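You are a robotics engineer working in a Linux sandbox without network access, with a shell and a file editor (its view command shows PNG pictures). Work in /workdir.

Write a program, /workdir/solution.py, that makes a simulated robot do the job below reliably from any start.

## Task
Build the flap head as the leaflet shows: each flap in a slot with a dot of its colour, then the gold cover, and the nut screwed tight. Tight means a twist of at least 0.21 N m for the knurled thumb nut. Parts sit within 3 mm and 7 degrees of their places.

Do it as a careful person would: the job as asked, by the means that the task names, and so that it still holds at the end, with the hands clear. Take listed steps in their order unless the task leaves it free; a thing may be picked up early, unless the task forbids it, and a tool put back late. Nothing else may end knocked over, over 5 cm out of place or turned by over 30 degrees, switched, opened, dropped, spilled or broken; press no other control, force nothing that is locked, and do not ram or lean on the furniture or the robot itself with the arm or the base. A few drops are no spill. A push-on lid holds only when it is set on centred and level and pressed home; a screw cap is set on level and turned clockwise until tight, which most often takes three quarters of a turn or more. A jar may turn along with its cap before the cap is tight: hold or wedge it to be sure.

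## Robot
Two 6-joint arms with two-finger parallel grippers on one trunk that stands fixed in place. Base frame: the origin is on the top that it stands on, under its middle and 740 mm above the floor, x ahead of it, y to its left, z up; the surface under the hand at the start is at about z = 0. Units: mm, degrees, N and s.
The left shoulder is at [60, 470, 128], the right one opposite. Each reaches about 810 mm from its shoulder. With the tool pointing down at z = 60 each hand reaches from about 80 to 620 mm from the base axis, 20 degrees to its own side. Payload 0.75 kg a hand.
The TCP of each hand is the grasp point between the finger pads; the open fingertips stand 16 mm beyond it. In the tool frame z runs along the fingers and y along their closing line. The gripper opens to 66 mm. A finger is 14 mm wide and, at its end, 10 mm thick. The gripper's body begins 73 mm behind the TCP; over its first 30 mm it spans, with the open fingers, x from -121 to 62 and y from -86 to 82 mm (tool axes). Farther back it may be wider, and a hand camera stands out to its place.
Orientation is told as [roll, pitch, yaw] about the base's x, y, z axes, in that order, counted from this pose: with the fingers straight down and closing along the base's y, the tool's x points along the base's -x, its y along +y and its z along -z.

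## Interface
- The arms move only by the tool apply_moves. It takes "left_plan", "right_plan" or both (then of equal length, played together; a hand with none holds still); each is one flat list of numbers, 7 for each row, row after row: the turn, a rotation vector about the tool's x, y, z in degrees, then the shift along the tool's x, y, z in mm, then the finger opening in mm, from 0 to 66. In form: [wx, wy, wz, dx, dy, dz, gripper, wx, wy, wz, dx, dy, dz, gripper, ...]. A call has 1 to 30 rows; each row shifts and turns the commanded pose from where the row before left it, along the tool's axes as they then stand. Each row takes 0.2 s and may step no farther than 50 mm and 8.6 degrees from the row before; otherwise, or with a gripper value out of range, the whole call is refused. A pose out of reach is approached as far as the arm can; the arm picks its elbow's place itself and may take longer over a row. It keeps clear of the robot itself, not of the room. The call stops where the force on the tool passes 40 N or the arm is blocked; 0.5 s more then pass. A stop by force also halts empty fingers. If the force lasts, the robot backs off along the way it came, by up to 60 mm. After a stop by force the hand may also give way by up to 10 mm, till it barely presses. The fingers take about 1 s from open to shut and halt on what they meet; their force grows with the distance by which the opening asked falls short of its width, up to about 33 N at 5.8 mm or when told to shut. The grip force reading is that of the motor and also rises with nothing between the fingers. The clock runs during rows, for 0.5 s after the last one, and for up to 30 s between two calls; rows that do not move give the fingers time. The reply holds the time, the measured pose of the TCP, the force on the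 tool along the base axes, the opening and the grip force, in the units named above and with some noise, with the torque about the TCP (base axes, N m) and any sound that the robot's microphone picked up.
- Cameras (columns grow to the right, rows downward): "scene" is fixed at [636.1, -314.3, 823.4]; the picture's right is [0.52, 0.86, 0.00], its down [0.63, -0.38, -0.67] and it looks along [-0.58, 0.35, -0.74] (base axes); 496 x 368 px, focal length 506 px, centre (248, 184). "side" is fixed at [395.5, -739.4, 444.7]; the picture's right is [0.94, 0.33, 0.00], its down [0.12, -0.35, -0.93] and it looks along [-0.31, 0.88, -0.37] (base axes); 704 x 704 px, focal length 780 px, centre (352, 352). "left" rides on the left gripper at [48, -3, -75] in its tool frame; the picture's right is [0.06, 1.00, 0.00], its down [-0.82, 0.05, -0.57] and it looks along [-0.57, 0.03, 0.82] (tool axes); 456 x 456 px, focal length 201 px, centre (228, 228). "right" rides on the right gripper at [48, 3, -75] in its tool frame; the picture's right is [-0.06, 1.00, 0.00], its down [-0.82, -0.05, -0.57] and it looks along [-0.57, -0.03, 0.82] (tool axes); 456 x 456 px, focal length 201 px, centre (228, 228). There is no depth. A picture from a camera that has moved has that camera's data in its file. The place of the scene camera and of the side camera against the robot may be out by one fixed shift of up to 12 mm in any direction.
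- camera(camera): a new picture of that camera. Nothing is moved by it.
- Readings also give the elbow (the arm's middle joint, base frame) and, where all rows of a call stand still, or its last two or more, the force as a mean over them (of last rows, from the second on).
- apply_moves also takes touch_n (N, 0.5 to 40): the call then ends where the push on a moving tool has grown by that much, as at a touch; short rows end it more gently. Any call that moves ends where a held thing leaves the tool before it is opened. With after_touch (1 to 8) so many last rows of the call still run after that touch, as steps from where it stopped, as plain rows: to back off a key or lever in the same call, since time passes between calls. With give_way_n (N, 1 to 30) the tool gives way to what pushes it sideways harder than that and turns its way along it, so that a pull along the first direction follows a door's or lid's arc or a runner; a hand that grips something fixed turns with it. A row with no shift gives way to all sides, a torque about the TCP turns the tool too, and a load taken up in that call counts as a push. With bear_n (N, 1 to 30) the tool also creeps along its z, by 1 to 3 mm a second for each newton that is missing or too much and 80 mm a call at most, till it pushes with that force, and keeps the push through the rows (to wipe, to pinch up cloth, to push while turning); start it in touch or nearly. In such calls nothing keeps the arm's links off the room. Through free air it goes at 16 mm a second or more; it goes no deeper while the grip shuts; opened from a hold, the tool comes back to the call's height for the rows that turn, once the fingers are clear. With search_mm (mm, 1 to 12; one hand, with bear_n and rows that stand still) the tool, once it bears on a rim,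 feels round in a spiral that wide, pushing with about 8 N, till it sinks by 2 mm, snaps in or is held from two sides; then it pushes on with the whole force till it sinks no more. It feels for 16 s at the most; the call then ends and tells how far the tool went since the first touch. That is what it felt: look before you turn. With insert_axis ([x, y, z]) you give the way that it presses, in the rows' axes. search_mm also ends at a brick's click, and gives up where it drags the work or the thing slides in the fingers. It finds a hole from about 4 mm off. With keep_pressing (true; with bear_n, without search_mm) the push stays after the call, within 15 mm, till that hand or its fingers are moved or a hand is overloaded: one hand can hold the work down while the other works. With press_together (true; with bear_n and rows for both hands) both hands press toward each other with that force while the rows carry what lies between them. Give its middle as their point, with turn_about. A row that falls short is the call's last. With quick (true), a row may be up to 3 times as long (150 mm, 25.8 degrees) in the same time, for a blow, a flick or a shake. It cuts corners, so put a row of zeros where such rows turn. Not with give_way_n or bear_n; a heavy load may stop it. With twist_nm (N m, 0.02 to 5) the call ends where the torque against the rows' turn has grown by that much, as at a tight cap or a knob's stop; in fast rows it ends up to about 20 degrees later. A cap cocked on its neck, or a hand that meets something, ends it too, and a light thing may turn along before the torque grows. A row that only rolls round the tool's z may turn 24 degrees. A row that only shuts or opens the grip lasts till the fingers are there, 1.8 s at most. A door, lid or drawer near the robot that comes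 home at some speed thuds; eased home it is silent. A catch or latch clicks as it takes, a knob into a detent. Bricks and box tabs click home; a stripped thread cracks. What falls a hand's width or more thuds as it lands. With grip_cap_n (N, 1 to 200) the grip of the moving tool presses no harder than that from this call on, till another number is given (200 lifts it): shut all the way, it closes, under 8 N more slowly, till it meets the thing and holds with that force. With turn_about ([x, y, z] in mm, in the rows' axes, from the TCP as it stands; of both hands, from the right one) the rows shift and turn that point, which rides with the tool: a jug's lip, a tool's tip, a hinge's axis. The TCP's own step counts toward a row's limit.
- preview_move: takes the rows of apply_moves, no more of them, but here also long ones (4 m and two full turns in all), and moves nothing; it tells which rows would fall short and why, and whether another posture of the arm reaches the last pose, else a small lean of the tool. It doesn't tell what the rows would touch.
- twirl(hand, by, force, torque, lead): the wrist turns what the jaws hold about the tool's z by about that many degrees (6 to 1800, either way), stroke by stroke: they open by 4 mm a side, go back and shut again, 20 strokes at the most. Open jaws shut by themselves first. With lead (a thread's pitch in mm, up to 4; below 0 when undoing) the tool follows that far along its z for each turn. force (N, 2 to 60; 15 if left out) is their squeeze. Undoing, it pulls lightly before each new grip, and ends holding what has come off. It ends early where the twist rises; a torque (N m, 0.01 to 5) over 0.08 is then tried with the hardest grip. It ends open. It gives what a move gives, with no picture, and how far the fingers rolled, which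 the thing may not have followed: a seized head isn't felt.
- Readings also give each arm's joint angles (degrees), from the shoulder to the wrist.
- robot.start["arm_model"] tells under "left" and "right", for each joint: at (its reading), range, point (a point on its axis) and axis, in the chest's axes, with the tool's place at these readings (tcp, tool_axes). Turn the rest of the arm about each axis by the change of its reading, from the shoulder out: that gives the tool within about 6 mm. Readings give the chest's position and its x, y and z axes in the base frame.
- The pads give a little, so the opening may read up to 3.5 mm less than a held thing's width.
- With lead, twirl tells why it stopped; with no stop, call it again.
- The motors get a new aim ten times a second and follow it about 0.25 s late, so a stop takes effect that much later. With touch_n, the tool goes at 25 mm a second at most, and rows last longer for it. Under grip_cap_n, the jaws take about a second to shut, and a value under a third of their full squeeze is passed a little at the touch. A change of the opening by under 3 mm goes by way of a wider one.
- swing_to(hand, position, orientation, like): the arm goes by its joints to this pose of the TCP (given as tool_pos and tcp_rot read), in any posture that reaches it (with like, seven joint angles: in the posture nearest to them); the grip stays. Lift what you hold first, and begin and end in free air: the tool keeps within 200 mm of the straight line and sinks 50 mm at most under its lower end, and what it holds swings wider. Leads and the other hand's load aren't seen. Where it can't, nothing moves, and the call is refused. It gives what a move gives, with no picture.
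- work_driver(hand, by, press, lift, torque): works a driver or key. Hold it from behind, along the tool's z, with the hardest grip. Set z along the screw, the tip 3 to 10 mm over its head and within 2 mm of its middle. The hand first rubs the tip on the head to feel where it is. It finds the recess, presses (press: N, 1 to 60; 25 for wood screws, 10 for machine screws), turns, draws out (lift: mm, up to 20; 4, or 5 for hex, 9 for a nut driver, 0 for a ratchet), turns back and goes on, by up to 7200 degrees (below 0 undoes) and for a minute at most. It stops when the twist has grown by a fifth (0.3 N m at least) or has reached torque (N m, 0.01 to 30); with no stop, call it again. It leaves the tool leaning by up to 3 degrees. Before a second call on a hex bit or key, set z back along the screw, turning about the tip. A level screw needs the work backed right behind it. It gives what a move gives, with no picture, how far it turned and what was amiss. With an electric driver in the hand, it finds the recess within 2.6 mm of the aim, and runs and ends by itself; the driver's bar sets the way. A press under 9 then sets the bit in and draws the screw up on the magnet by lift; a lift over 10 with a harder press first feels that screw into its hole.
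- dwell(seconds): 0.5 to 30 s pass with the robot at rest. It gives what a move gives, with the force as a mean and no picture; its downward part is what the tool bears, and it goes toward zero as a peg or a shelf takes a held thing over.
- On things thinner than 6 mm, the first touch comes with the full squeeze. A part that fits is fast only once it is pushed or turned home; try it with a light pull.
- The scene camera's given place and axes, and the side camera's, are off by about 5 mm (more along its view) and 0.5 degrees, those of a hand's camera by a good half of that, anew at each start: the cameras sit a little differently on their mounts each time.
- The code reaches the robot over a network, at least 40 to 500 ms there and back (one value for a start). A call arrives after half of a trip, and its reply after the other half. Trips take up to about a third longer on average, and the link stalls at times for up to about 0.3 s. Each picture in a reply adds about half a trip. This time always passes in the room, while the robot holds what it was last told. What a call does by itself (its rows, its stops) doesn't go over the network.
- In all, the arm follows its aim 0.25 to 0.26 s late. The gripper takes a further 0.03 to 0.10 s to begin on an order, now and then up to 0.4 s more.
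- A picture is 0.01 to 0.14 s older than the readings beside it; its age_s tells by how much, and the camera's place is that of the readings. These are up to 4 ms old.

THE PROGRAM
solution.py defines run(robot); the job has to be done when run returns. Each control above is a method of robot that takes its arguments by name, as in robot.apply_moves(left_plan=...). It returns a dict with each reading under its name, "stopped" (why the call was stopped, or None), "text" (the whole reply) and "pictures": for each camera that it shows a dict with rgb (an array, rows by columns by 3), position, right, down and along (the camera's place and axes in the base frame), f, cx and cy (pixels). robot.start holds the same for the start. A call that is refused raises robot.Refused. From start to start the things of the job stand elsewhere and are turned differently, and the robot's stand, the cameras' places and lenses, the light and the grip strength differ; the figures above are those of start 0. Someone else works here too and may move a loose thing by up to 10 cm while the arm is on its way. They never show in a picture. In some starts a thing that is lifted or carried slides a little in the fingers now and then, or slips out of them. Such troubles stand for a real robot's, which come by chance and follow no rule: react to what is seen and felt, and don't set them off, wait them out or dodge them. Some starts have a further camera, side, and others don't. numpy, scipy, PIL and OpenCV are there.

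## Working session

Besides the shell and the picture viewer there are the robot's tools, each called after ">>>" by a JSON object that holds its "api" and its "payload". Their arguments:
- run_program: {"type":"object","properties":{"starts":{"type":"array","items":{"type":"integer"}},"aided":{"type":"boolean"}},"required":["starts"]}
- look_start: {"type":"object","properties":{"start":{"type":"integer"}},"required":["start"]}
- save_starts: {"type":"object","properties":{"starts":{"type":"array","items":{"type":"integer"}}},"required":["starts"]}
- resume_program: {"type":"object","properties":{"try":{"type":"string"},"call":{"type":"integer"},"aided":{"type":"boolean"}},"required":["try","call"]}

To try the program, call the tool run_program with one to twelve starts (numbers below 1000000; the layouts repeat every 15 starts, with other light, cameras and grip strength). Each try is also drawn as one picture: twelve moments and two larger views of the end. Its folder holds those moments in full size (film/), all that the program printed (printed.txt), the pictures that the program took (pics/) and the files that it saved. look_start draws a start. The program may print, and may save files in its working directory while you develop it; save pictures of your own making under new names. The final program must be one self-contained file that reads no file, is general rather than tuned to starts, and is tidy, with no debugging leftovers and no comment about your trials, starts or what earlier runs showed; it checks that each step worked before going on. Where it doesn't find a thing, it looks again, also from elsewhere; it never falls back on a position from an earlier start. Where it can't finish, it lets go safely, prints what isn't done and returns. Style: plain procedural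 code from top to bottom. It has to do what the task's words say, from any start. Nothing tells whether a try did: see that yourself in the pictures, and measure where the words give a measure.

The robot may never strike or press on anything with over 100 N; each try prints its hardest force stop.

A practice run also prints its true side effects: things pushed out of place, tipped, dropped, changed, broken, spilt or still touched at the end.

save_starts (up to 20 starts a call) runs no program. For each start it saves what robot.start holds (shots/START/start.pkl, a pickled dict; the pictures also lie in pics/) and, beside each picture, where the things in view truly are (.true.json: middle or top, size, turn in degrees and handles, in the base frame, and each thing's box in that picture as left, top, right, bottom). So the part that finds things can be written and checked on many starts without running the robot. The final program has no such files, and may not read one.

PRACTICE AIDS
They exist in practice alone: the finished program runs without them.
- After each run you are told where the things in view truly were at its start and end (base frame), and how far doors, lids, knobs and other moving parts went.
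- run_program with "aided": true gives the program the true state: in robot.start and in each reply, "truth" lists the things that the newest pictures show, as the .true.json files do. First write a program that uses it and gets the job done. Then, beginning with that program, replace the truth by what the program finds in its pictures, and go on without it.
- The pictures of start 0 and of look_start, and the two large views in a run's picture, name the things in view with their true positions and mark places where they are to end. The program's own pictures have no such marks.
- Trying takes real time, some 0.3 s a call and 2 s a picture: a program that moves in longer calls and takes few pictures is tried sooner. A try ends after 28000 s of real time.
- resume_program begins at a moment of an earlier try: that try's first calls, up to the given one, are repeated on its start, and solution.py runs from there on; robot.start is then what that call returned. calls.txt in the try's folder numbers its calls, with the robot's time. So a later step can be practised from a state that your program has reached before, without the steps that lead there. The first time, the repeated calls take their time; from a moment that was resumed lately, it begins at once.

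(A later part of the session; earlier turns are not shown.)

```bash
cd /workdir; cat src/40_finding.py src/50_arms.py
```

```text
# ---------------------------------------------------------------- finding things in a picture

def cell_places(z, step):
    x, y = np.meshgrid(np.arange(-120, 480, step), np.arange(-420, 420, step), indexing="ij")
    return np.stack([x, y, np.full(x.shape, z)], -1)


def from_above(view, z, step):
    """The work area as if seen from above at this height, with the place of each cell."""
    places = cell_places(z, step)
    local = carry(inv(view["camera"]), places)
    pixels = project(view, local)
    seen = (local[..., 2] > 20) & (pixels > 1).all(-1) & (pixels < np.array(view["rgb"].shape[1::-1]) - 1).all(-1)
    return sample(view["rgb"], pixels.clip(-10, 2000)), places, seen


BENCH_STEP = 3
BENCH_CELLS = cell_places(0, BENCH_STEP)


def hub_scene(flaps, covered=False):
    """The hub's outline and solids, with flaps in these slots and with or without the cover."""
    solids = HUB_SOLIDS + [planes for slot in flaps for planes in moved_solids(seat(slot), FLAP_SOLIDS)]
    top = moved_outline(COVER_SEAT, COVER["outline"]) if covered else dots_outline()
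    return (np.vstack([top, teeth_outline(flaps), plate_outline()]),
            solids + moved_solids(COVER_SEAT, COVER["solids"]) * covered)


def find_hub(view):
    """Seeks the ring of dots whose colours go round three times, and fits the hub to it."""
    step = 1.5
    rgb, places, seen = from_above(view, HUB_TOP, step)
    hue = (rgb @ np.exp(2j * np.pi * np.arange(3) / 3)) / (rgb.mean(-1) + 40) * seen
    cells = np.arange(-16, 17) * step
    spot = cells[:, None] + 1j * cells[None, :]
    band = np.exp(-((np.abs(spot) - DOT_RING) / 4) ** 2)
    answers = [fftconvolve(hue, band / band.sum() * np.exp(-3j * way * np.angle(-spot)), "same") for way in (1, -1)]
    score = np.maximum(*np.abs(answers)) - 0.6 * fftconvolve(np.abs(hue), np.abs(spot) < 7, "same") / 69
    best, best_share = None, 0.6
    for _ in range(4):
        cell = np.unravel_index(score.argmax(), score.shape)
        score[np.linalg.norm(places - places[cell], axis=2) < 30] = -np.inf
        way = 0 if abs(answers[0][cell]) > abs(answers[1][cell]) else 1
        angle = np.degrees(np.angle(answers[way][cell])) / (3 if way else -3)
        sight = places[cell] - view["camera"][:3, 3]
        for farther in (0.0, -0.07, 0.07):
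            guess = shift(*(places[cell] + farther * sight - [0, 0, HUB_TOP])) @ rz(angle)
            pose, share = fit_outline(view, guess, np.vstack([dots_outline(), teeth_outline([])]), HUB_SOLIDS,
                                      [3, 3, 2, 2], guess, [3, 3, 5, 8, 8, 15], (0, 0, HUB_TOP))
            if share > best_share:
                best, best_share = pose, share
        if best is not None:
            break
    if best is None:
        return None
    outline, solids = hub_scene([])
    fits = [fit_outline(view, best @ rz(40 * slot), outline, solids, [6, 4, 3, 2], best @ rz(40 * slot),
                        [3, 3, 2, 5, 5, 8], (0, 0, HUB_TOP)) for slot in range(9)]
    return max(fits, key=lambda fit: fit[1])[0]


def dot_colours(view, hub):
    """The colour of each slot's dot: three of each, as they fit the picture best."""
    spots = carry(hub, DOT_PLACES[:, None] + ring(2.0, 8))
    shown = visible(view, np.eye(4), spots.reshape(-1, 3), moved_solids(hub, HUB_SOLIDS[2:3])).reshape(9, 8, 1)
    rgb = sample(view["rgb"], pixels_of(view, spots))
    tint = ((rgb / rgb.mean(-1, keepdims=True).clip(1) - 1) * shown).mean(1)
    return (linear_sum_assignment(np.repeat(tint, 3, axis=1), maximize=True)[1] // 3).tolist(), tint.max(1)


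def find_mount(view, tool, gap):
    """The hand camera's true pose on the tool, from where it sees the open fingers."""
    fits = [fit_outline(view, tool @ shift(*nudge), finger_outline(gap), [], [12, 8, 5, 3, 2], tool,
                        [0.3, 0.3, 0.3, 4, 3, 5], carry(inv(tool), view["camera"][:3, 3]))
            for nudge in ((0, 0, 0), (3, 0, -4), (-3, 0, 4), (0, 2, 0), (0, -2, 0), (2, 0, 2), (-2, 0, -2))]
    return inv(max(fits, key=lambda fit: fit[1])[0]) @ view["camera"]


def bench_balance(view):
    """Gains that give the green bench, and so all else, the same colour in any light."""
    rgb, _, seen = from_above(view, 0, 6)
    r, g, b = np.moveaxis(rgb, -1, 0)
    bench = rgb[seen & (g > 1.12 * r) & (g > 1.03 * b) & (g > 60) & (g < 245)]
    if len(bench) < 100:
        return np.ones(3)
    return np.array([0.79, 1.0, 0.86]) / np.median(bench / bench[:, 1:2], axis=0)


def bare_bench(view):
    """Which cells of the bench a picture shows to be bare."""
    rgb, places, seen = from_above(view, 0, BENCH_STEP)
    seen &= sample(open_area(view).astype(np.float32), pixels_of(view, places).clip(-10, 2000)) > 0.9
    r, g, b = np.moveaxis(np.log(cv2.medianBlur(rgb, 3) + 6), -1, 0)
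    return seen & (np.abs(r - g + 0.22) < 0.11) & (np.abs(b - g + 0.14) < 0.1)


def colour_masks(view):
    if "masks" not in view:
        rgb = cv2.GaussianBlur(view["rgb"], (0, 0), 0.7)
        r, g, b = np.moveaxis(np.log(rgb + 6), -1, 0)
        warm, cool, grey = r - g, b - g, rgb.mean(-1)
        light = np.percentile(grey[:180], 70)
        view["masks"] = {RED: (warm > 0.33) & (cool > -0.4),
                         GREEN: (warm + cool < -0.62) & (warm < -0.2) & (cool < -0.22),
                         BLUE: (cool - warm > 0.36) & (cool > 0.12) & (warm < -0.08),
                         GOLD: (warm > -0.06) & (warm < 0.6) & (cool < -0.3),
                         DARK: (grey < 0.62 * light) & (np.hypot(warm, cool) < 0.24)}
    return view["masks"]


def paint(image, pixels, value):
    """Fills the hull of these pixels."""
    pixels = pixels - 0.4 * np.sign(pixels - pixels.mean(0))
    hull = cv2.convexHull(np.round((pixels.clip(-2000, 2000) - 0.5) * 8).astype(np.int32))
    cv2.fillConvexPoly(image, hull, value, shift=3)


def open_area(view, bodies=()):
    """The part of the picture that neither the fingers nor these bodies cover."""
    area = np.ones(view["rgb"].shape[:2], np.uint8)
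    for body in list(view["fingers"]) + list(bodies):
        if carry(inv(view["camera"]), body)[:, 2].min() > 2:
            paint(area, pixels_of(view, body), 0)
    return area > 0


def on_level(view, pixel, z):
    """Where a pixel's line of sight meets this height, or None."""
    sight = view["camera"][:3, :3] @ np.r_[(pixel - view["centre"]) / view["f"], 1]
    if sight[2] > -0.2 or view["camera"][2, 3] < z:
        return None
    return view["camera"][:3, 3] + sight * (z - view["camera"][2, 3]) / sight[2]


def within_work(place):
    return -75 < place[0] < 375 and abs(place[1]) < 420


def blobs(view, mask, z, least, most):
    """The patches of a mask that lie in the work area and have an area (mm2) between least and most."""
    mask = cv2.morphologyEx(mask.astype(np.uint8), cv2.MORPH_OPEN, np.ones((3, 3), np.uint8))
    count, labels, stats, middles = cv2.connectedComponentsWithStats(mask, connectivity=4)
    for label in range(1, count):
        place = on_level(view, middles[label] + 0.5, z)
        if place is None or not within_work(place):
            continue
        local = carry(inv(view["camera"]), place)
        if least < stats[label, 4] * local[2] ** 3 / norm(local) / view["f"] ** 2 < most and stats[label, 4] > 25:
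            yield labels == label


# The ways a part can rest, each as its pose over a place on the bench.
STANCES = {"upright": np.eye(4),
           "lying": shift(0, 0, PAD_HALF) @ rx(90) @ shift(-FLAP_LENGTH / 2, 0, -FLAP_HEIGHT / 2)}


def middle_of(thing):
    return carry(thing["pose"], thing["part"]["middle"])


def footing(thing):
    """The level place, with its yaw, on which a thing rests in its stance."""
    stance = STANCES[thing["stance"]]
    return (shift(*middle_of(thing)) @ rz(heading(thing["pose"][:, 0]))
            @ shift(*-carry(stance, thing["part"]["middle"])))


def refit(view, thing):
    """Fits a thing near its last pose: level in its stance, or tilted if that is much better. Returns the share."""
    part, stance = thing["part"], STANCES[thing["stance"]]
    fits = []
    for tilt in (1, 12):
        spread = np.r_[np.abs(stance[:3, :3].T @ [tilt, tilt, 3]), 3, 3, 3]
        fits.append(fit_nearby(view, thing["pose"], part["outline"], part["solids"], spread, part["middle"],
                               footing(thing) @ stance))
        if fits[0][1] > 0.76:
            break
    pose, share = fits[-1] if fits[-1][1] > fits[0][1] + 0.1 else fits[0]
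    if share > 0.55:
        thing["pose"] = pose
    return share


def flap_match(view, pose, patch, area):
    """How well a flap at this pose explains a patch of colour, and how far off (pixels) its middle is."""
    parts = [(PAD_BODY, 1), (COLLAR_BODY, 2), (ROOT_BODY, 2)]
    if carry(inv(pose), view["camera"][:3, 3])[0] > PAD_START:
        parts.reverse()
    parts = [(pixels_of(view, carry(pose, body)), value) for body, value in parts]
    corners = np.vstack([pixels for pixels, _ in parts])
    low = corners.min(0).clip(0, area.shape[1] - 1).astype(int)
    high = np.maximum(corners.max(0).clip(0, area.shape[1] - 1).astype(int), low) + 1
    window = np.s_[low[1]:high[1], low[0]:high[0]]
    drawn = np.zeros(area[window].shape, np.uint8)
    for pixels, value in parts:
        paint(drawn, pixels - low, value)
    pad, root = (drawn == 1) & area[window], (drawn == 2) & area[window]
    if pad.sum() < 10:
        return 0.0, np.zeros(2)
    shared = (pad & patch["mask"][window]).sum()
    darkness = ((root & colour_masks(view)[DARK][window]).sum() + 2) / (root.sum() + 6)
    middle = np.argwhere(pad).mean(0)[::-1] + low
    return shared / (pad.sum() + patch["size"] - shared) * (0.5 + 0.5 * darkness), patch["middle"] - middle


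def flap_guesses(view, patch, area, stance, yaws):
    """Poses at these yaws that lay a flap's pad over a patch, the best match first."""
    middle = carry(STANCES[stance], PAD_MIDDLE)
    guesses = []
    for yaw in yaws:
        pixel = patch["middle"] + 0.5
        for _ in range(3):
            place = on_level(view, pixel, middle[2] + 5)
            if place is None:
                break
            pose = shift(*place) @ rz(yaw) @ shift(*-middle) @ STANCES[stance]
            match, off = flap_match(view, pose, patch, area)
            guesses.append((match, yaw, pose))
            pixel = pixel + off
            if norm(off) < 0.7 or match < 0.25:
                break
    return sorted(guesses, key=lambda guess: -guess[0])


def fit_patch(view, colour, patch, area, stance):
    """The flap in this stance that best explains a patch of its colour, or None."""
    coarse = flap_guesses(view, patch, area, stance, range(0, 360, 15))
    if not coarse or coarse[0][0] < 0.35:
        return None
    tilt = STANCES[stance][:3, :3]
    spread = np.r_[np.abs(tilt.T @ [1, 1, 10]), np.abs(tilt.T @ [6, 6, 5])]
    fits = []
    for change in (0, -5, 5, -10, 10):
        guess = flap_guesses(view, patch, area, stance, [coarse[0][1] + change])[0][2]
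        pose, share = fit_outline(view, guess, FLAPS[colour]["outline"], FLAP_SOLIDS, [6, 4, 3, 2, 2], guess, spread,
                                  PAD_MIDDLE)
        whole = visible(view, pose, np.vstack([ROOT_BODY, PAD_BODY])).mean()
        score = flap_match(view, pose, patch, area)[0] * (0.4 + 0.6 * share) * min(whole + 0.2, 1)
        fits.append({"part": FLAPS[colour], "pose": pose, "stance": stance, "score": score})
    return max(fits, key=lambda fit: fit["score"])


def find_flaps(view, colour, covered=()):
    """The flaps of a colour that are not behind the covered bodies."""
    area, found = open_area(view, covered), []
    for mask in blobs(view, colour_masks(view)[colour] & area, 20, 120, 2200):
        patch = {"mask": mask, "size": mask.sum(), "middle": np.argwhere(mask).mean(0)[::-1]}
        fits = []
        for stance in STANCES:
            fits += filter(None, [fit_patch(view, colour, patch, area, stance)])
            if fits and fits[0]["score"] > 0.62:
                break
        found += [fit for fit in sorted(fits, key=lambda fit: -fit["score"])[:1] if fit["score"] > 0.4]
    return found


def shows_pad(view, colour, pose):
    """Whether the picture has this colour where the pad of a flap at this pose would be."""
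    x, z = (grid.ravel() for grid in np.meshgrid(np.linspace(20, 38, 5), np.linspace(4, 31, 5)))
    points = np.vstack([np.c_[x, np.full(25, s * PAD_HALF), z] for s in (1, -1)]
                       + [np.c_[x, (z - 17.5) / 5, np.full(25, FLAP_HEIGHT)]])
    points = points[visible(view, pose, points, FLAP_SOLIDS)]
    if len(points) < 8:
        return False
    return sample(colour_masks(view)[colour].astype(np.float32), pixels_of(view, carry(pose, points))).mean() > 0.6


def has_its_colour(view, part, pose):
    """Whether the face of a round part at this pose looks as it should."""
    points = np.vstack([ring(part["hole"] + share * (part["width"] / 2 - part["hole"]), 16, part["height"])
                        for share in (0.35, 0.7)])
    points = points[visible(view, pose, points)]
    if len(points) < 6:
        return False
    r, g, b = np.median(sample(view["rgb"], pixels_of(view, carry(pose, points))), axis=0) + 6
    if part is COVER:
        return r > 0.93 * g and (b < 0.8 * g or min(r, g) > 215)
    return g < 1.1 * min(r, b) and max(r, b) < 1.4 * g and g < 0.9 * np.percentile(view["rgb"][:180, :, 1], 70)


def find_round(view, part, base):
    """Seeks the two circles of a round part's rim and hole, where it lies flat at about this height."""
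    step = 1.5
    rgb, places, seen = from_above(view, base + part["height"], step)
    rgb = np.log(cv2.GaussianBlur(rgb, (0, 0), 0.8) + 20)
    slopes = np.gradient(rgb, axis=0) + 1j * np.gradient(rgb, axis=1)
    edges = (slopes ** 2).sum(-1) / ((np.abs(slopes) ** 2).sum(-1) + 0.003) * seen
    cells = np.arange(-22, 23) * step
    spot = cells[:, None] + 1j * cells[None, :]
    bands = [np.exp(-((np.abs(spot) - radius) / 1.5) ** 2) for radius in (part["width"] / 2, part["hole"])]
    score = np.minimum(*[fftconvolve(edges, band / band.sum() * np.exp(-2j * np.angle(spot)), "same").real
                         for band in bands])
    found = []
    for _ in range(5):
        cell = np.unravel_index(score.argmax(), score.shape)
        if score[cell] < 0.25:
            break
        score[np.linalg.norm(places - places[cell], axis=2) < 15] = 0
        thing = {"part": part, "pose": shift(*places[cell][:2], base), "stance": "upright"}
        thing["score"] = refit(view, thing)
        if thing["score"] > 0.55 and within_work(middle_of(thing)) and has_its_colour(view, part, thing["pose"]):
            found.append(thing)
    return sorted(found, key=lambda thing: -thing["score"])[:1]


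# ---------------------------------------------------------------- the arms' build and the room they need

SHOULDERS = {"left": (60, 470, 128), "right": (60, -470, 128)}
UPPER_ARM, FOREARM, HAND = (59.55, 0, 300), 300.0, 199.8
LOWEST, HIGHEST = np.array([-170, -100, 30, -160, 20, -174]), np.array([170, 66, 170, 160, 123, 174])
WIDE_OPEN = 66.0
CLUTTER = 45.0  # how high things may stand where the bench is not seen to be bare

# Balls (x, y, z, radius) that enclose the gripper, in the tool's frame.
GRIPPER = np.array([(0, y, -84, 20) for y in range(-64, 65, 16)]
                   + [(x, y, -84, 17) for x in (-17, 17) for y in (-30, 0, 30)]
                   + [(x, y, z, 16) for x, z in ((-100, -103), (-106, -110), (-90, -115), (-78, -124)) for y in (-9, 9)]
                   + [(-50, 0, -122, 16), (54, 0, -80, 13), (0, 0, -112, 32), (0, 0, -160, 38), (0, 0, -200, 38)],
                   float)
MAST_FOOT, MAST_WAY, MAST_RADIUS = np.array([-5.0, 0, 105]), carry(ry(-19), [0, 0, 1]), 17.0


def forward(name, joints):
    q1, q2, q3, q4, q5, q6 = joints
    return (shift(*SHOULDERS[name]) @ rz(q1) @ ry(q2) @ shift(*UPPER_ARM) @ ry(q3) @ shift(0, 0, FOREARM)
            @ rz(q4) @ ry(q5) @ rz(q6) @ shift(0, 0, HAND))


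def backward(name, pose):
    """The joint angles, elbow up, for a pose of the tool; a pose too far off gives a stretched arm."""
    wrist = carry(pose, [0, 0, -HAND]) - SHOULDERS[name]
    upper, crank = norm(UPPER_ARM), np.arctan2(UPPER_ARM[0], UPPER_ARM[2])
    bend = np.arccos(np.clip((wrist @ wrist - upper ** 2 - FOREARM ** 2) / (2 * upper * FOREARM), -1, 1))
    rise = (np.arctan2(norm(wrist[:2]), wrist[2])
            - np.arctan2(FOREARM * np.sin(bend), upper + FOREARM * np.cos(bend)))
    q1, q2, q3 = heading(wrist), np.degrees(rise - crank), np.degrees(bend + crank)
    hand = inv(rz(q1) @ ry(q2 + q3)) @ pose
    return np.array([q1, q2, q3, heading(hand[:, 2]), np.degrees(np.arccos(np.clip(hand[2, 2], -1, 1))),
                     heading([-hand[2, 0], hand[2, 1]])])


def jacobian(name, joints):
    """The tool's step, in its own axes, for a degree of each joint."""
    back = inv(forward(name, joints))
    return np.stack([as_step(back @ forward(name, joints + 0.01 * unit)) for unit in np.eye(6)], 1) / 0.01


def joints_for(arm, pose):
    """The readings at which the tool truly has this pose."""
    return backward(arm["name"], pose) - arm["offsets"]


def pose_at(arm, joints):
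    return forward(arm["name"], joints + arm["offsets"])


def spare_angle(joints):
    return float(min((joints - LOWEST).min(), (HIGHEST - joints).min()))


def to_post(points, centre, radius, top):
    """Distances to an upright cylinder that stands on the bench."""
    out, up = np.linalg.norm(points[:, :2] - centre[:2], axis=1) - radius, points[:, 2] - top
    return np.hypot(out.clip(0), up.clip(0)) + np.maximum(out, up).clip(None, 0)


def to_mast(points):
    along = ((points - MAST_FOOT) @ MAST_WAY).clip(0)
    pole = np.linalg.norm(points - MAST_FOOT - along[:, None] * MAST_WAY, axis=1) - MAST_RADIUS
    return np.minimum.reduce([pole, to_post(points, np.zeros(2), 51, 42), to_post(points, np.zeros(2), 38, 100)])


def to_backdrop(points):
    """Distances to the slanted room behind and before the work, where the leaflet may stand."""
    return 0.9 * (np.minimum(points[:, 0] + 55, 355 - points[:, 0]) + 0.5 * points[:, 2])


def finger_balls(gap):
    return np.array([(1, s * (gap / 2 + out), z, radius) for s in (1, -1)
                     for out, z, radius in ((4, 10, 8), (6, -4, 12), (8, -22, 18), (12, -50, 27))])


def space_round(arm, points):
    """How much bare bench lies round the places under these points."""
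    cells = np.round((points[:, :2] - BENCH_CELLS[0, 0, :2]) / BENCH_STEP).astype(int)
    return arm["space"][tuple(cells.clip(0, np.array(arm["space"].shape) - 1).T)]


def to_hub(arm, points):
    """Distances to the hub with its stud and the ring of flaps that overhangs its foot."""
    centre = arm["hub"][:3, 3]
    flaps = to_post(points, centre, ROOT_RADIUS + FLAP_LENGTH, HUB_TOP)
    under = (SLOT_FLOOR - points[:, 2]).clip(0)
    return np.minimum.reduce([np.where(under > 0, np.hypot(flaps.clip(0), under), flaps),
                              to_post(points, centre, 35, SLOT_FLOOR), to_post(points, centre, STUD_RADIUS, STUD_TOP)])


def clearance(arm, pose, gap):
    """How far the hand is from the mast, and its body from the hub and from all else on the bench."""
    body, fingers = carry(pose, GRIPPER[:, :3]), finger_balls(gap)
    gaps = [to_mast(body) - GRIPPER[:, 3], to_mast(carry(pose, fingers[:, :3])) - fingers[:, 3],
            body[:, 2] - GRIPPER[:, 3] - CLUTTER * (space_round(arm, body) < GRIPPER[:, 3]),
            to_backdrop(body) - GRIPPER[:, 3] + 8]
    if arm["hub"] is not None:
        gaps.append(to_hub(arm, body) - GRIPPER[:, 3])
    return float(min(gap.min() for gap in gaps))
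```

```bash
cd /workdir; cat src/60_motion.py src/70_survey.py
```

```text
# ---------------------------------------------------------------- moving and looking

def read_pose(name, reply):
    roll, pitch, yaw = reply[name + "_tcp_rot"]
    return shift(*reply[name + "_tool_pos"]) @ rz(yaw) @ ry(pitch) @ rx(roll) @ DOWN


def note(arm, reply):
    """Takes the arm's state from a reply; the tool's reading refines the coarser joint readings."""
    name = arm["name"]
    joints = np.array(reply[name + "_joint angles"])[[0, 1, 3, 4, 5, 6]]
    if name == "left":
        joints[[0, 3, 5]] *= -1
    noise = np.repeat([0.06, 0.08], 3)
    slopes = jacobian(name, joints) / noise[:, None]
    miss = as_step(inv(forward(name, joints)) @ read_pose(name, reply)) / noise
    arm["joints"] = joints + np.linalg.solve(slopes.T @ slopes + np.eye(6) / 0.05 ** 2, slopes.T @ miss)
    arm["pose"] = pose_at(arm, arm["joints"])
    arm["gap"], arm["reply"] = reply[name + "_finger_gap"], reply


def make_arm(robot, name):
    """An arm's state. Its lead is how far the aim must run ahead of a joint that turns down or up."""
    arm = {"robot": robot, "name": name, "side": 1 if name == "left" else -1, "offsets": np.zeros(6),
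           "grip": WIDE_OPEN, "hub": None, "balance": np.ones(3), "parked": True,
           "space": np.zeros(BENCH_CELLS.shape[:2]),
           "lead": np.array([[-0.25, -1.2, -0.4, -0.1, -0.3, -0.3], [0.25, -0.1, 0.6, 0.1, 0.1, 0.3]])}
    note(arm, robot.start)
    arm["aim"], arm["aim_known"] = arm["joints"].copy(), False
    view = make_view(robot.start["pictures"][name])
    arm["mount"] = find_mount(view, arm["pose"], arm["gap"])
    return arm


def look(arm):
    """A picture from the hand at rest, with the camera where it truly is."""
    name = arm["name"]
    note(arm, arm["robot"].dwell(seconds=0.5))
    view = make_view(arm["robot"].camera(camera=name)["pictures"][name])
    view["camera"] = arm["pose"] @ arm["mount"]
    view["rgb"] *= arm["balance"].astype(np.float32)
    view["fingers"] = [carry(arm["pose"], body) for body in finger_bodies(arm["gap"])]
    view["hidden_by"] = [solid(body) for body in view["fingers"]]
    return view


def play(arm, path, rest=0, step=40.0, **options):
    """Takes the aim through these joint angles; tells whether it got to their end."""
    name, rows, start = arm["name"], [], arm["aim"]
    for end in path:
        count = 1
        while True:
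            poses = [forward(name, start + (end - start) * k / count) for k in range(count + 1)]
            steps = np.array([as_step(inv(a) @ b) for a, b in zip(poses, poses[1:])])
            excess = max(np.linalg.norm(steps[:, :3], axis=1).max() / 8.4,
                         np.linalg.norm(steps[:, 3:], axis=1).max() / step)
            if excess <= 1:
                break
            count = max(count + 1, int(count * excess))
        rows += list(steps)
        start = end
    rows += [np.zeros(6)] * rest
    for first in range(0, len(rows), 30):
        plan = [float(value) for row in rows[first:first + 30] for value in (*row, arm["grip"])]
        note(arm, arm["robot"].apply_moves(**{name + "_plan": plan}, **options))
        if arm["reply"]["stopped"]:
            fix_aim(arm)
            return False
    arm["aim"] = start
    return True


def fix_aim(arm):
    """After a stop or a guided move the aim is not known; this sets it where it leaves the tool at rest."""
    name, arm["aim"] = arm["name"], arm["joints"] + arm["lead"].mean(0)
    pose = forward(name, arm["aim"])
    angles = Rotation.from_matrix((pose @ inv(DOWN))[:3, :3]).as_euler("xyz", degrees=True)
    log("   fix aim after:", arm["reply"]["stopped"])
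    try:
        note(arm, arm["robot"].swing_to(hand=name, position=pose[:3, 3].tolist(), orientation=angles.tolist(),
                                        like=arm["reply"][name + "_joint angles"]))
        arm["aim_known"] = True
    except arm["robot"].Refused as refusal:
        log("   refused", refusal)
        arm["aim_known"] = False


def aim_for(arm, joints, start):
    """The aim that brings the joints from start to these angles against their friction."""
    way = np.clip((joints - start) / 0.05, -1, 1)
    return joints + arm["lead"].mean(0) + way * (arm["lead"][1] - arm["lead"][0]) / 2


def learn_lead(arm, joints, start):
    """After a free move, corrects the lead by what the joints still lack."""
    lack = np.clip(joints - arm["joints"], -1, 1)
    for j in np.flatnonzero(np.abs(joints - start) > 0.05):
        way = int(joints[j] > start[j])
        arm["lead"][way, j] += 0.8 * lack[j]
        if abs(joints[j] - start[j]) > 3:
            arm["lead"][1 - way, j] += 0.5 * lack[j]
        band = np.clip(arm["lead"][1, j] - arm["lead"][0, j], 0.1, 2.6)
        arm["lead"][1 - way, j] = arm["lead"][way, j] + (-band if way else band)


def line_to(arm, goal, step):
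    """The joint angles along a straight line from the tool's pose to the goal."""
    change = as_step(inv(arm["pose"]) @ goal)
    count = int(max(norm(change[:3]) / 7, norm(change[3:]) / step)) + 1
    line = [joints_for(arm, arm["pose"] @ from_step(change * k / count)) for k in range(count + 1)]
    return np.clip(line, LOWEST - [0, 0, 12, 0, 0, 0], HIGHEST + 1)


def glide(arm, goal, free=True, step=25.0, **options):
    """Moves the tool along a straight line, with the joints' friction taken up beforehand."""
    line = line_to(arm, goal, step)
    done = play(arm, line + aim_for(arm, line[-1], line[0]) - line[-1], 1, step + 5, **options)
    if done and free:
        learn_lead(arm, line[-1], line[0])
    return done


def settle(arm, goal, within=1.5, tries=4):
    """Glides to a pose in free air, and again till the tool is near enough."""
    for _ in range(tries):
        if not glide(arm, goal):
            return False
        if norm(arm["pose"][:3, 3] - goal[:3, 3]) < within:
            break
    return True


def hover(arm, goal, height, trim):
    """Comes down to a height over a pose in one even move, the same each time, so that its miss repeats.

    The trim is added to the joints' aims. Returns what the joints still lack.
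    """
    top, middle, end, low = (joints_for(arm, shift(0, 0, up) @ goal) for up in (height + 18, height + 12, height, -8))
    way = np.where(low >= joints_for(arm, shift(0, 0, 12) @ goal), 1, -1)
    way[0] = 1
    top = middle - way * np.maximum(way * (middle - top), 0.6)
    clear = joints_for(arm, shift(0, 0, max(goal[2, 3] + height + 12 - arm["pose"][2, 3], 2)) @ arm["pose"])
    lead = aim_for(arm, end, end - way) - end + trim
    if not play(arm, [aim_for(arm, clear, arm["joints"]), aim_for(arm, top, clear) + trim]
                + [middle + (end - middle) * k / 4 + lead for k in range(5)], rest=1):
        return np.zeros(6)
    return np.clip(end - arm["joints"], -1, 1)


def nudge(arm, goal):
    """Goes on along a straight line, with the aim as far ahead of the joints as it now is."""
    line = line_to(arm, goal, 6)
    return play(arm, arm["aim"] + line[1:] - line[0], rest=1)


def lower(arm, depth):
    """Goes on down in short steps, so that it presses only lightly on what it meets; tells whether it met something."""
    start, aim, forces = arm["pose"], arm["aim"], [upward_force(arm)]
    for down in np.linspace(0, depth, 2 + int(depth / 2.6))[1:]:
        moved = play(arm, [aim + joints_for(arm, shift(0, 0, -down) @ start) - joints_for(arm, start)], rest=1)
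        log("      lower", round(down, 1), arm["pose"][:3, 3] - start[:3, 3], upward_force(arm))
        lag = arm["pose"][2, 3] - (start[2, 3] - down)
        if not moved or lag > max(2, 4.3 - 0.7 * (upward_force(arm) - np.median(forces))):
            return True
        forces.append(upward_force(arm))
    return False


def feel_for_hole(arm):
    """Lets the robot bear down and feel round in a spiral till what it holds sinks."""
    down = arm["pose"][:3, :3].T @ [0, 0, -1]
    note(arm, arm["robot"].apply_moves(**{arm["name"] + "_plan": [0, 0, 0, 0, 0, 0, arm["grip"]] * 3},
                                       bear_n=10, search_mm=4, insert_axis=down.tolist()))
    fix_aim(arm)


def upward_force(arm):
    return arm["reply"][arm["name"] + "_ft_force"][2]


def rise(arm, height):
    """Goes straight up to this height."""
    if arm["pose"][2, 3] < height - 2:
        glide(arm, placed(arm["pose"], [*arm["pose"][:2, 3], height]), arm["aim_known"])


def room(arm, joints):
    """The clearance of the hand and of anything that it may carry."""
    pose = pose_at(arm, joints)
    tip = pose[None, :3, 3]
    gaps = [clearance(arm, pose, max(arm["grip"], arm["gap"])), to_mast(tip)[0] - 30, tip[0, 2] - 35 - CLUTTER]
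    if arm["hub"] is not None:
        gaps.append(to_hub(arm, tip)[0] - 35)
    return min(gaps)


def route(arm, goal):
    """Joint angles that lead to the goal, by a detour where the mast or the hub is in the way."""
    start, end = arm["joints"], joints_for(arm, goal)
    need = min(25.0, room(arm, start) - 2, room(arm, end) - 2)
    best, best_room = None, -np.inf
    for out, up in ((0, 0), (0, 30), (40, 20), (80, 20), (120, 30), (170, 40)):
        path = [start]
        for joints in (start, end):
            pose = pose_at(arm, joints)
            aside = min(out, max(270 - pose[0, 3], 0))
            for back in (0, 20, 40, 60, 80, 100):
                passing = joints_for(arm, shift(aside, arm["side"] * back, up) @ pose)
                if passing[2] >= min(joints[2], 40) - 1e-6:
                    break
            passing[5] = joints[5] + wrap(passing[5] - joints[5])
            path.append(np.clip(passing, np.minimum(LOWEST, joints), np.maximum(HIGHEST, joints)))
        path.append(end)
        least = min(room(arm, a + (b - a) * part) for a, b in zip(path, path[1:])
                    for part in np.linspace(0, 1, 2 + int((np.abs(b - a) * [3, 3, 3, 1, 1, 1]).max() / 6)))
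        if least > best_room:
            best, best_room = path, least
        if least >= need:
            break
    return [b for a, b in zip(best, best[1:]) if norm(b - a) > 0.01] or [end]


def travel(arm, goal):
    """Goes to a pose above the things on the bench."""
    if not arm["aim_known"]:
        fix_aim(arm)
    path = [arm["joints"]] + route(arm, goal)
    done = play(arm, [aim_for(arm, b, a) for a, b in zip(path, path[1:])], rest=1)
    if done:
        learn_lead(arm, path[-1], path[-2])
    return done


def set_grip(arm, opening, rows=1, **options):
    arm["grip"] = float(np.clip(opening, 0, WIDE_OPEN))
    return play(arm, [], rest=rows, **options)


def tool_at(place, yaw, lean=0.0):
    """A pose of the tool whose camera looks down and towards yaw; lean tilts the hand back from there."""
    return shift(*place) @ rz(yaw) @ ry(-lean) @ DOWN


# ---------------------------------------------------------------- getting to know the hub and the arms

def fit_hub(job, view, guess):
    """The hub's pose in a picture, starting from a guess, and the share of its outline that was found."""
    outline, solids = hub_scene(job["filled"], job["covered"])
    return fit_nearby(view, guess, outline, solids, [1.5, 1.5, 1.5, 4, 4, 4], (0, 0, HUB_TOP))


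def calibrate(arm, sightings):
    """Finds the offsets of the joint readings under which all sightings show one upright hub on the bench."""
    def misses(values):
        hub = shift(values[6], values[7], HUB_TOP) @ rz(values[8])
        steps = [as_step(inv(hub) @ forward(arm["name"], joints + values[:6]) @ seen @ shift(0, 0, HUB_TOP))
                 / [0.3, 0.3, 0.2, 0.7, 0.7, 1.0] for joints, seen in sightings]
        return np.r_[np.concatenate(steps), values[:6] / [0.5, 1, 1, 3, 2, 2]]

    first = pose_at(arm, sightings[0][0]) @ sightings[0][1]
    values = least_squares(misses, np.r_[arm["offsets"], first[:2, 3], heading(first[:, 0])], loss="soft_l1").x
    arm["offsets"], arm["hub"] = values[:6], shift(values[6], values[7], 0) @ rz(values[8])
    arm["pose"] = pose_at(arm, arm["joints"])


def survey_poses(arm):
    """Poses from which a hand sees its side of the bench."""
    side = arm["side"]
    return [tool_at((x, side * y, 215), side * yaw)
            for x, y, yaw in ((170, 160, -90), (170, 270, -90), (250, 110, -130), (110, 230, -60), (240, 260, -120))]


def survey(arm, pose, afresh):
    """Looks at the bench from a pose, and notes how much bare bench lies round each cell."""
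    rise(arm, 135)
    travel(arm, pose)
    view = look(arm)
    bare = bare_bench(view) | (arm["space"] > 0) & (not afresh)
    arm["space"] = BENCH_STEP * cv2.distanceTransform(np.pad(bare, 1).astype(np.uint8), cv2.DIST_L2, 5)[1:-1, 1:-1]
    return view


def find_bearings(job, arm):
    """Finds the hub with one hand, reads its dots and calibrates the arm on it."""
    take_turn(job, arm)
    for pose in survey_poses(arm):
        travel(arm, pose)
        view = look(arm)
        hub = find_hub(view)
        if hub is not None:
            break
    else:
        return False
    arm["balance"] = bench_balance(view)
    calibrate(arm, [(arm["joints"], inv(arm["pose"]) @ hub)])
    centre, sightings, readings = arm["hub"][:3, 3], [], []
    away = heading(centre - SHOULDERS[arm["name"]])
    for swing in (0, 50, -40, 25, -20, 70):
        yaw = away + arm["side"] * swing
        pose = tool_at(centre + carry(rz(away), [-35, 0, 170]), yaw)
        if room(arm, joints_for(arm, pose)) < 15 or len(sightings) == 3 or not travel(arm, pose):
            continue
        view = look(arm)
        hub = find_hub(view)
        if hub is None:
            continue
        if job["turn"] is None:
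            job["turn"] = heading(hub[:, 0])
        hub, share = fit_hub(job, view, hub @ rz(40 * round(wrap(job["turn"] - heading(hub[:, 0])) / 40)))
        if share > 0.6:
            sightings.append((arm["joints"], inv(arm["pose"]) @ hub))
            readings.append(dot_colours(view, hub))
    if not sightings:
        return False
    calibrate(arm, sightings)
    job["readings"] += readings
    job["colours"] = max(job["readings"], key=lambda reading: np.sort(reading[1])[:3].sum())[0]
    return True


def park(arm):
    """Takes a hand up and out of the other's way."""
    if not arm["parked"]:
        rise(arm, 150)
        travel(arm, tool_at((290, arm["side"] * 400, 240), -arm["side"] * 60))
        arm["parked"] = True


def take_turn(job, arm):
    """Gives the room over the bench to one arm."""
    for other in job["arms"]:
        if other is not arm:
            park(other)
    arm["parked"] = False
```

```bash
cd /workdir; cat src/75_handling.py
```

```text
# ---------------------------------------------------------------- picking parts up and setting them in

SLIPS = [(tip, dx, dz) for tip in (0, 6, -6, 12, -12, 18, 25)
         for dx, dz in ((0, 0), (0, -4), (0, -8), (0, 4), (-4, 0), (4, 0))]
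ATTEMPTS = 10
FINGERTIP = np.array([(-2.5, 0, 17.2), (6.8, 0, 17.2)])


def hardship(arm, poses, gap):
    """How badly these poses of the tool suit the arm; 1 or more where one of them cannot be taken."""
    worst = 0.0
    for pose in poses:
        joints = joints_for(arm, pose)
        worst = max(worst, np.exp(-(clearance(arm, pose, gap) - 6) / 6), np.exp(-(joints[2] - 24) / 7),
                    np.exp(-(spare_angle(joints - [0, 0, joints[2] - 90, 0, 0, 0]) + 1) / 2))
    return worst


def easiest_yaw(arm, place, heights, gap):
    """The yaw at which the upright hand has the most room over a place, and how hard that is."""
    away = heading(place - SHOULDERS[arm["name"]])
    cost, yaw = min((hardship(arm, [tool_at([*place[:2], z], away + yaw) for z in heights], gap) + (yaw / 400) ** 2,
                     away + yaw) for yaw in range(-165, 166, 15))
    return yaw, cost


def low_grasp(yaw, lean):
    """The tool's pose over the place that a low thing rests on, with the fingertips just short of that level."""
    pose = tool_at((0, 0, 0), yaw, lean) @ shift(-1, 0, -11)
    return shift(0, 0, 1 - carry(pose, FINGERTIP)[:, 2].min()) @ pose


def low_hardship(arm, pose, opening):
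    """How hard it is to bring the open fingers down to this pose along their own line, past the hub."""
    fingers = finger_balls(opening)
    spare = min((to_hub(arm, carry(pose @ shift(0, 0, -back), fingers[:, :3])) - fingers[:, 3]).min()
                for back in (0, 25))
    return max(hardship(arm, [pose, shift(0, 0, 60) @ pose @ shift(0, 0, -40)], opening), np.exp(-(spare + 3) / 4))


def has_failed(job, pose):
    """How often a pick from about this pose of the tool came to nothing."""
    return sum(norm(as_step(inv(other) @ pose)) < 25 for other in job["failed"])


def best_low_grasp(job, arm, thing, yaws, opening):
    """The hardship and the grasp at which the fingers reach round a low thing and keep off the hub and all else."""
    slope, options = (thing["pose"] @ inv(STANCES[thing["stance"]]))[:3, 2], []
    for yaw in yaws:
        for lean in (0, 15, -15, 30, -30, 45):
            pose = footing(thing) @ low_grasp(yaw, lean)
            hard = low_hardship(arm, pose, opening)
            crowded = (space_round(arm, carry(pose, finger_balls(opening)[[0, 4], :3])) < 3).sum()
            away = wrap(heading(-pose[:, 0]) - heading(pose[:3, 3] - SHOULDERS[arm["name"]]))
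            options.append((hard + 0.1 * crowded + 0.3 * has_failed(job, pose) + 2 * abs(slope @ pose[:3, 1])
                            + abs(lean) / 100 + (away / 400) ** 2, hard, yaw, lean))
    log("   low grasp", np.round(min(options), 2))
    _, hard, yaw, lean = min(options)
    return hard, low_grasp(yaw, lean)


def seated_bodies(job, arm):
    """The hub and the flaps in it, as bodies that cover a part of a picture."""
    bodies = [prism(ring(HUB_RADIUS + 7, 12), PLATE_TOP + 20, HUB_TOP + 2)]
    bodies += [carry(seat(slot), block(0, FLAP_LENGTH + 4, PAD_HALF + 4, -3, FLAP_HEIGHT + 3))
               for slot in job["filled"]]
    return [carry(arm["hub"], body) for body in bodies]


def find_part(job, arm, view, part):
    if part["kind"] in NAMES:
        return find_flaps(view, part["kind"], seated_bodies(job, arm))
    on_flaps = [thing for thing in find_round(view, part, HUB_TOP)
                if 20 < norm(middle_of(thing)[:2] - arm["hub"][:2, 3]) < 70]
    return on_flaps or find_round(view, part, 0)


def seek(job, part, attempt):
    """Looks for loose parts of a kind, with one hand after the other and each attempt from elsewhere.

    Returns an arm and what it found.
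    """
    for chosen in ((0, 1), (2, 3, 4)):
        for arm in sorted(job["arms"], key=lambda arm: arm["parked"]):
            take_turn(job, arm)
            for index in chosen:
                view = survey(arm, np.roll(survey_poses(arm), -attempt, 0)[index], index == 0)
                things = [thing for thing in find_part(job, arm, view, part) if arm["side"] * middle_of(thing)[1] > -20]
                log("seek", part["name"], arm["name"], [(t["stance"], round(float(t["score"]), 2), middle_of(t)) for t in things])
                if things:
                    return arm, things
    return None, []


def see_held(arm, view, part, held):
    """The pose on the tool of the part that it holds, or None if no such part is seen.

    The part may have slid down in the fingers, or tipped about a point just behind them.
    """
    pivot, best, best_score = carry(inv(held), [0, 0, 4]) + [8, 0, 0], None, 0.0
    for tip, dx, dz in SLIPS:
        guess = arm["pose"] @ held @ shift(*pivot) @ ry(tip) @ shift(*(np.array([dx, 0, dz]) - pivot))
        pose, share = fit_outline(view, guess, part["outline"], part["solids"], [6, 4, 3, 2, 2], guess,
                                  [0.7, 3, 0.7, 1.5, 0.5, 1.5], pivot)
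        change = as_step(inv(arm["pose"] @ held @ shift(*pivot)) @ pose @ shift(*pivot))
        score = evidence(view, pose, part["outline"], part["solids"]) - 2 * np.sqrt(norm(change * [1, 0.4, 1, 1, 1, 0.7]))
        if share > 0.45 and score > best_score:
            best, best_score = inv(arm["pose"]) @ pose, score
            if share > 0.8 and norm(change) < 3 and (tip, dx, dz) == SLIPS[0]:
                break
    return best


def holds(arm, part):
    return -5 < arm["gap"] - part["width"] < 3


def see_again(view, thing):
    """Refines a thing's pose from a closer picture; tells whether it is still there."""
    before = thing["pose"]
    share = refit(view, thing)
    log("   pick", round(share, 2), as_step(inv(before) @ thing["pose"]))
    return share > 0.55


def approach(job, arm, thing, grasp, way):
    """Brings the open fingers round a thing from this side, watching it; tells whether they got there."""
    travel(arm, shift(*(50 * way * [1, 1, 0] + [0, 0, 85])) @ footing(thing) @ grasp)
    for back, within in ((50, 8), (26, 3), (0, 1.5)):
        if not settle(arm, shift(*(back * way)) @ footing(thing) @ grasp, within):
            return False
        view = look(arm)
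        if see_again(view, thing):
            continue
        near = [other for other in find_part(job, arm, view, thing["part"])
                if other["stance"] == thing["stance"] and norm(middle_of(other) - middle_of(thing)) < 40]
        if back < 50 or not near:
            return False
        thing["pose"] = near[0]["pose"]
        if abs(wrap(heading(-arm["pose"][:, 0]) - heading(-(footing(thing) @ grasp)[:, 0]))) > 25:
            return False
        if not settle(arm, shift(*(back * way)) @ footing(thing) @ grasp, within) or not see_again(look(arm), thing):
            return False
    return True


def pick(job, arm, thing, grasp, opening):
    """Picks a thing up, with the grasp given over its footing. Returns its pose on the tool, or None.

    An upright flap is neared from straight above, a low thing along the fingers; from under the flaps it is drawn out.
    """
    low = thing["stance"] == "lying" or thing["part"]["kind"] not in NAMES
    way = -(footing(thing) @ grasp)[:3, 2] if low else np.array([0, 0, 1.0])
    arm["grip"], held = opening, None
    if approach(job, arm, thing, grasp, way):
        held = inv(arm["pose"]) @ thing["pose"]
        if not set_grip(arm, 0, 2):
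            set_grip(arm, 0, 2)
        log("   gap", arm["gap"], arm["reply"][arm["name"] + "_grasp_force"], as_step(inv(STANCES[thing["stance"]]) @ grasp @ held), arm["pose"][2, 3])
    outward = (arm["pose"] - arm["hub"])[:3, 3] * [1, 1, 0]
    if norm(outward) < 100 and arm["pose"][2, 3] < HUB_TOP:
        glide(arm, shift(*(outward * (105 / norm(outward) - 1) + [0, 0, 8])) @ arm["pose"])
    rise(arm, max(125, arm["pose"][2, 3] + 40))
    if held is not None and 5 < arm["gap"] < opening - 3:
        return shift(0, -carry(held, thing["part"]["centre"])[1], 0) @ held
    job["failed"].append(footing(thing) @ grasp)
    set_grip(arm, WIDE_OPEN, 4)
    return None


def check_hold(arm, part, held):
    """The pose on the tool of a part that was just lifted, or None; what is not seen as that part is put down."""
    if held is None:
        return None
    seen = see_held(arm, look(arm), part, held) if holds(arm, part) else None
    log("   held", None if seen is None else as_step(inv(held) @ seen), arm["gap"])
    if seen is None:
        put_down(arm, held)
    return seen


def free_place(arm, grasps):
    """The nearest piece of bare bench, with a yaw, over which the tool can well take these poses; or None."""
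    best, here = (np.inf, None), arm["pose"][:3, 3]
    for pose in [None] + survey_poses(arm):
        if pose is not None:
            survey(arm, pose, False)
        spots = [spot for spot in BENCH_CELLS[::8, ::8][arm["space"][::8, ::8] > 44]
                 if within_work(spot) and arm["side"] * spot[1] > 0]
        for spot in sorted(spots, key=lambda spot: norm(spot - here))[::1 + len(spots) // 14]:
            for yaw in range(0, 360, 30):
                place = shift(*spot) @ rz(yaw)
                poses = [shift(0, 0, up) @ place @ grasp for grasp in grasps for up in (0, 90)]
                best = min(best, (hardship(arm, poses, WIDE_OPEN) + norm(spot - here) / 2000, place),
                           key=lambda option: option[0])
        log("   free", len(spots), best[0])
        if best[0] < 0.7:
            break
    return best[1] if best[0] < 1.5 else None


def set_down(arm, pose):
    """Takes the tool to a pose at which what it holds rests on the bench, lets go and draws back."""
    log("PUT DOWN", pose[:3, 3])
    if norm(as_step(inv(placed(pose, [*pose[:2, 3], arm["pose"][2, 3]])) @ arm["pose"])) > 20:
        travel(arm, shift(0, 0, 100) @ pose)
    settle(arm, shift(0, 0, 20) @ pose, 3)
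    lower(arm, 24)
    set_grip(arm, WIDE_OPEN, 4)
    rise(arm, 125)


def put_down(arm, held, later=()):
    """Sets what the hand holds on bare bench, where these later grasps suit too.

    Held is its footing's pose on the tool, as far as that is known.
    """
    rise(arm, 125)
    if arm["gap"] > 5:
        place = free_place(arm, [inv(held), *later])
        if place is None:
            place = shift(200, arm["side"] * 320, 0) @ rz(heading((arm["pose"] @ held)[:, 0]))
        set_down(arm, place @ inv(held))
    set_grip(arm, WIDE_OPEN, 4)


def see_both(job, arm, part, held):
    """Updates the hub from a new picture and returns the held part's pose on the tool; None if one is not seen."""
    for _ in range(2):
        if not holds(arm, part):
            break
        view = look(arm)
        seen = see_held(arm, view, part, held)
        if seen is not None:
            view["hidden_by"] = view["hidden_by"] + moved_solids(arm["pose"] @ seen, part["solids"])
            hub, share = fit_hub(job, view, arm["hub"])
            log("   hub", round(share, 2), as_step(shift(0, 0, -HUB_TOP) @ inv(arm["hub"]) @ hub @ shift(0, 0, HUB_TOP)), as_step(inv(held) @ seen))
            if share > 0.5:
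                arm["hub"] = hub
                return seen
        log("   BOTH FAILED", seen is None)
        glide(arm, shift(0, 0, 10) @ arm["pose"] @ shift(-10, 0, 0))
    return None


def offset(arm, held, place):
    """Where the held part is, along the base's axes, from a place that is given in the hub's frame."""
    return (arm["pose"] @ held)[:3, 3] - (arm["hub"] @ place)[:3, 3]


def has_entered(arm, part, held, mouth, depth):
    miss = offset(arm, held, mouth)
    log("   land", miss, arm["reply"][arm["name"] + "_ft_force"], arm["reply"]["stopped"])
    return holds(arm, part) and miss[2] < -depth and norm(miss[:2]) < 3.5


def on_rim(arm, held, mouth):
    """A part that rests on the rim is at the rim's height: this moves it there along the line of sight."""
    sight = held[:3, 3] - arm["mount"][:3, 3]
    return shift(*(-0.8 * sight * offset(arm, held, mouth)[2].clip(-3, 3) / (arm["pose"][2, :3] @ sight))) @ held


def enter(job, arm, part, held, mouth, depth):
    """Brings the held part in past the pose, in the hub's frame, at which it meets a rim; it can go this deep.

    Returns its last known pose on the tool and whether it went in.
    """
    seen, trim = see_both(job, arm, part, held), np.zeros(6)
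    if seen is not None:
        trim = 0.7 * hover(arm, arm["hub"] @ mouth @ inv(seen), 12, trim)
        held, seen = seen, see_both(job, arm, part, seen)
    for attempt, outward in enumerate((0, 0, 0.6, -0.6, 0, 0.3, -0.3)):
        aimed = mouth @ shift(outward, 0, 0)
        if seen is None or hardship(arm, [arm["hub"] @ aimed @ inv(seen)], arm["gap"]) > 3:
            break
        held = seen
        for tolerance in (0.4, 0.45, 0.5, 0.6, 0.7):
            trim = trim + 0.5 * hover(arm, arm["hub"] @ aimed @ inv(held), 6, trim)
            log("   hover", offset(arm, held, aimed))
            if norm(offset(arm, held, aimed)[:2]) < tolerance:
                break
        touched = lower(arm, offset(arm, held, mouth)[2] + 8)
        if has_entered(arm, part, held, mouth, 3):
            return held, True
        if attempt > 2 and touched and holds(arm, part):
            feel_for_hole(arm)
            if has_entered(arm, part, held, mouth, 0.7 * depth):
                return held, True
        seen = see_both(job, arm, part, held)
        if seen is not None and has_entered(arm, part, seen, mouth, 4):
            return seen, True
        if seen is not None and touched and offset(arm, seen, mouth)[2] < 5:
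            log("   rim", offset(arm, seen, mouth), offset(arm, on_rim(arm, seen, mouth), mouth))
            seen = on_rim(arm, seen, mouth)
    return held if seen is None else seen, False


def push_home(arm, held, home):
    """Pushes the held part down to its place in the hub's frame; returns how far above it the part stays."""
    nudge(arm, shift(0, 0, -offset(arm, held, home)[2] - 1.5) @ arm["pose"])
    for _ in range(3):
        log("   home", offset(arm, held, home), arm["reply"][arm["name"] + "_ft_force"], arm["reply"]["stopped"])
        if offset(arm, held, home)[2] < 2 or upward_force(arm) > 20:
            break
        nudge(arm, shift(0, 0, -3) @ arm["pose"])
    return offset(arm, held, home)[2]


def view_hub(arm, place):
    """Takes the hand where its camera sees a place on the hub at a slant, from the side."""
    centre, options = arm["hub"][:3, 3], []
    for yaw in range(0, 360, 15):
        pose = tool_at(carry(shift(*centre) @ rz(yaw), [-110, 0, 150]), yaw, 25)
        facing = -carry(rz(yaw), [1, 0, 0])[:2] @ (place - centre)[:2] / max(norm((place - centre)[:2]), 1)
        options.append((hardship(arm, [pose], WIDE_OPEN + 40) + 0.2 * abs(facing - 0.4), yaw, pose))
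    rise(arm, 135)
    travel(arm, min(options)[2])


def sits_in_place(job, arm, part, home):
    """Looks whether a part sits at its place in the hub's frame.

    Returns how far above it the part is, or None if its outline is not found, and whether it is there at all.
    """
    view = look(arm)
    hub, share = fit_hub(job, view, arm["hub"])
    hub = hub if share > 0.5 else arm["hub"]
    place = hub @ home
    view["hidden_by"] = view["hidden_by"] + moved_solids(shift(0, 0, -2) @ hub, hub_scene(job["filled"])[1])
    fits = [fit_outline(view, shift(0, 0, up) @ place, part["outline"], part["solids"], [4, 3, 2, 2],
                        shift(0, 0, up) @ place, [1, 1.5, 2, 0.7, 0.7, 1.5], part["middle"])
            for up in (0, 5, 10, 16, 23)]
    pose, share = max(fits, key=lambda fit: fit[1] + 0.15 * (fit is fits[0]))
    miss = carry(inv(place) @ pose, part["middle"]) - part["middle"]
    height = miss[2] if share > 0.5 and norm(miss[:2]) < 3 else None
    if height is not None:
        place = pose
    log("   sits", round(share, 2), miss, shows_pad(view, part["kind"], place) if part["kind"] in NAMES else has_its_colour(view, part, place))
    if part["kind"] in NAMES:
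        return height, shows_pad(view, part["kind"], place) or height is not None and share > 0.75
    return height, height is not None and has_its_colour(view, part, place)


def check_seat(job, arm, part, home):
    """Whether a part is at its place at all, and whether it is right down; in doubt it is also seen from the side."""
    height, there = sits_in_place(job, arm, part, home)
    if not there or height is None or height > 2.5:
        view_hub(arm, carry(arm["hub"] @ home, part["middle"]))
        height, there_too = sits_in_place(job, arm, part, home)
        there = there or there_too
    return there, there and height is not None and height < 2.5


def press_down(job, spot):
    """Presses with shut fingers on a spot in the hub's frame, from 25 mm above it. Returns the arm that did it."""
    arm = min(job["arms"], key=lambda arm: norm(arm["hub"][:3, 3] - SHOULDERS[arm["name"]]))
    poses = [tool_at(carry(arm["hub"], spot), yaw) @ shift(*-FINGERTIP.mean(0)) for yaw in range(0, 360, 30)]
    pose = min(poses, key=lambda pose: low_hardship(arm, shift(0, 0, 8) @ pose, 0))
    log("PRESS", arm["name"], heading(-pose[:, 0]))
    take_turn(job, arm)
    rise(arm, 135)
    set_grip(arm, 0)
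    if travel(arm, shift(0, 0, 50) @ pose) and settle(arm, shift(0, 0, 25) @ pose):
        glide(arm, shift(0, 0, -5) @ pose, False, 5, touch_n=20)
    rise(arm, 135)
    set_grip(arm, WIDE_OPEN, 4)
    return arm


def is_seated(job, arm, part, home, spots):
    """Tells whether a part is at its place; where it is not seen to be right down, it is pressed at these spots."""
    there, down = check_seat(job, arm, part, home)
    for spot in spots:
        if there and not down:
            arm = press_down(job, carry(home, spot))
            there, down = check_seat(job, arm, part, home)
    return there
```

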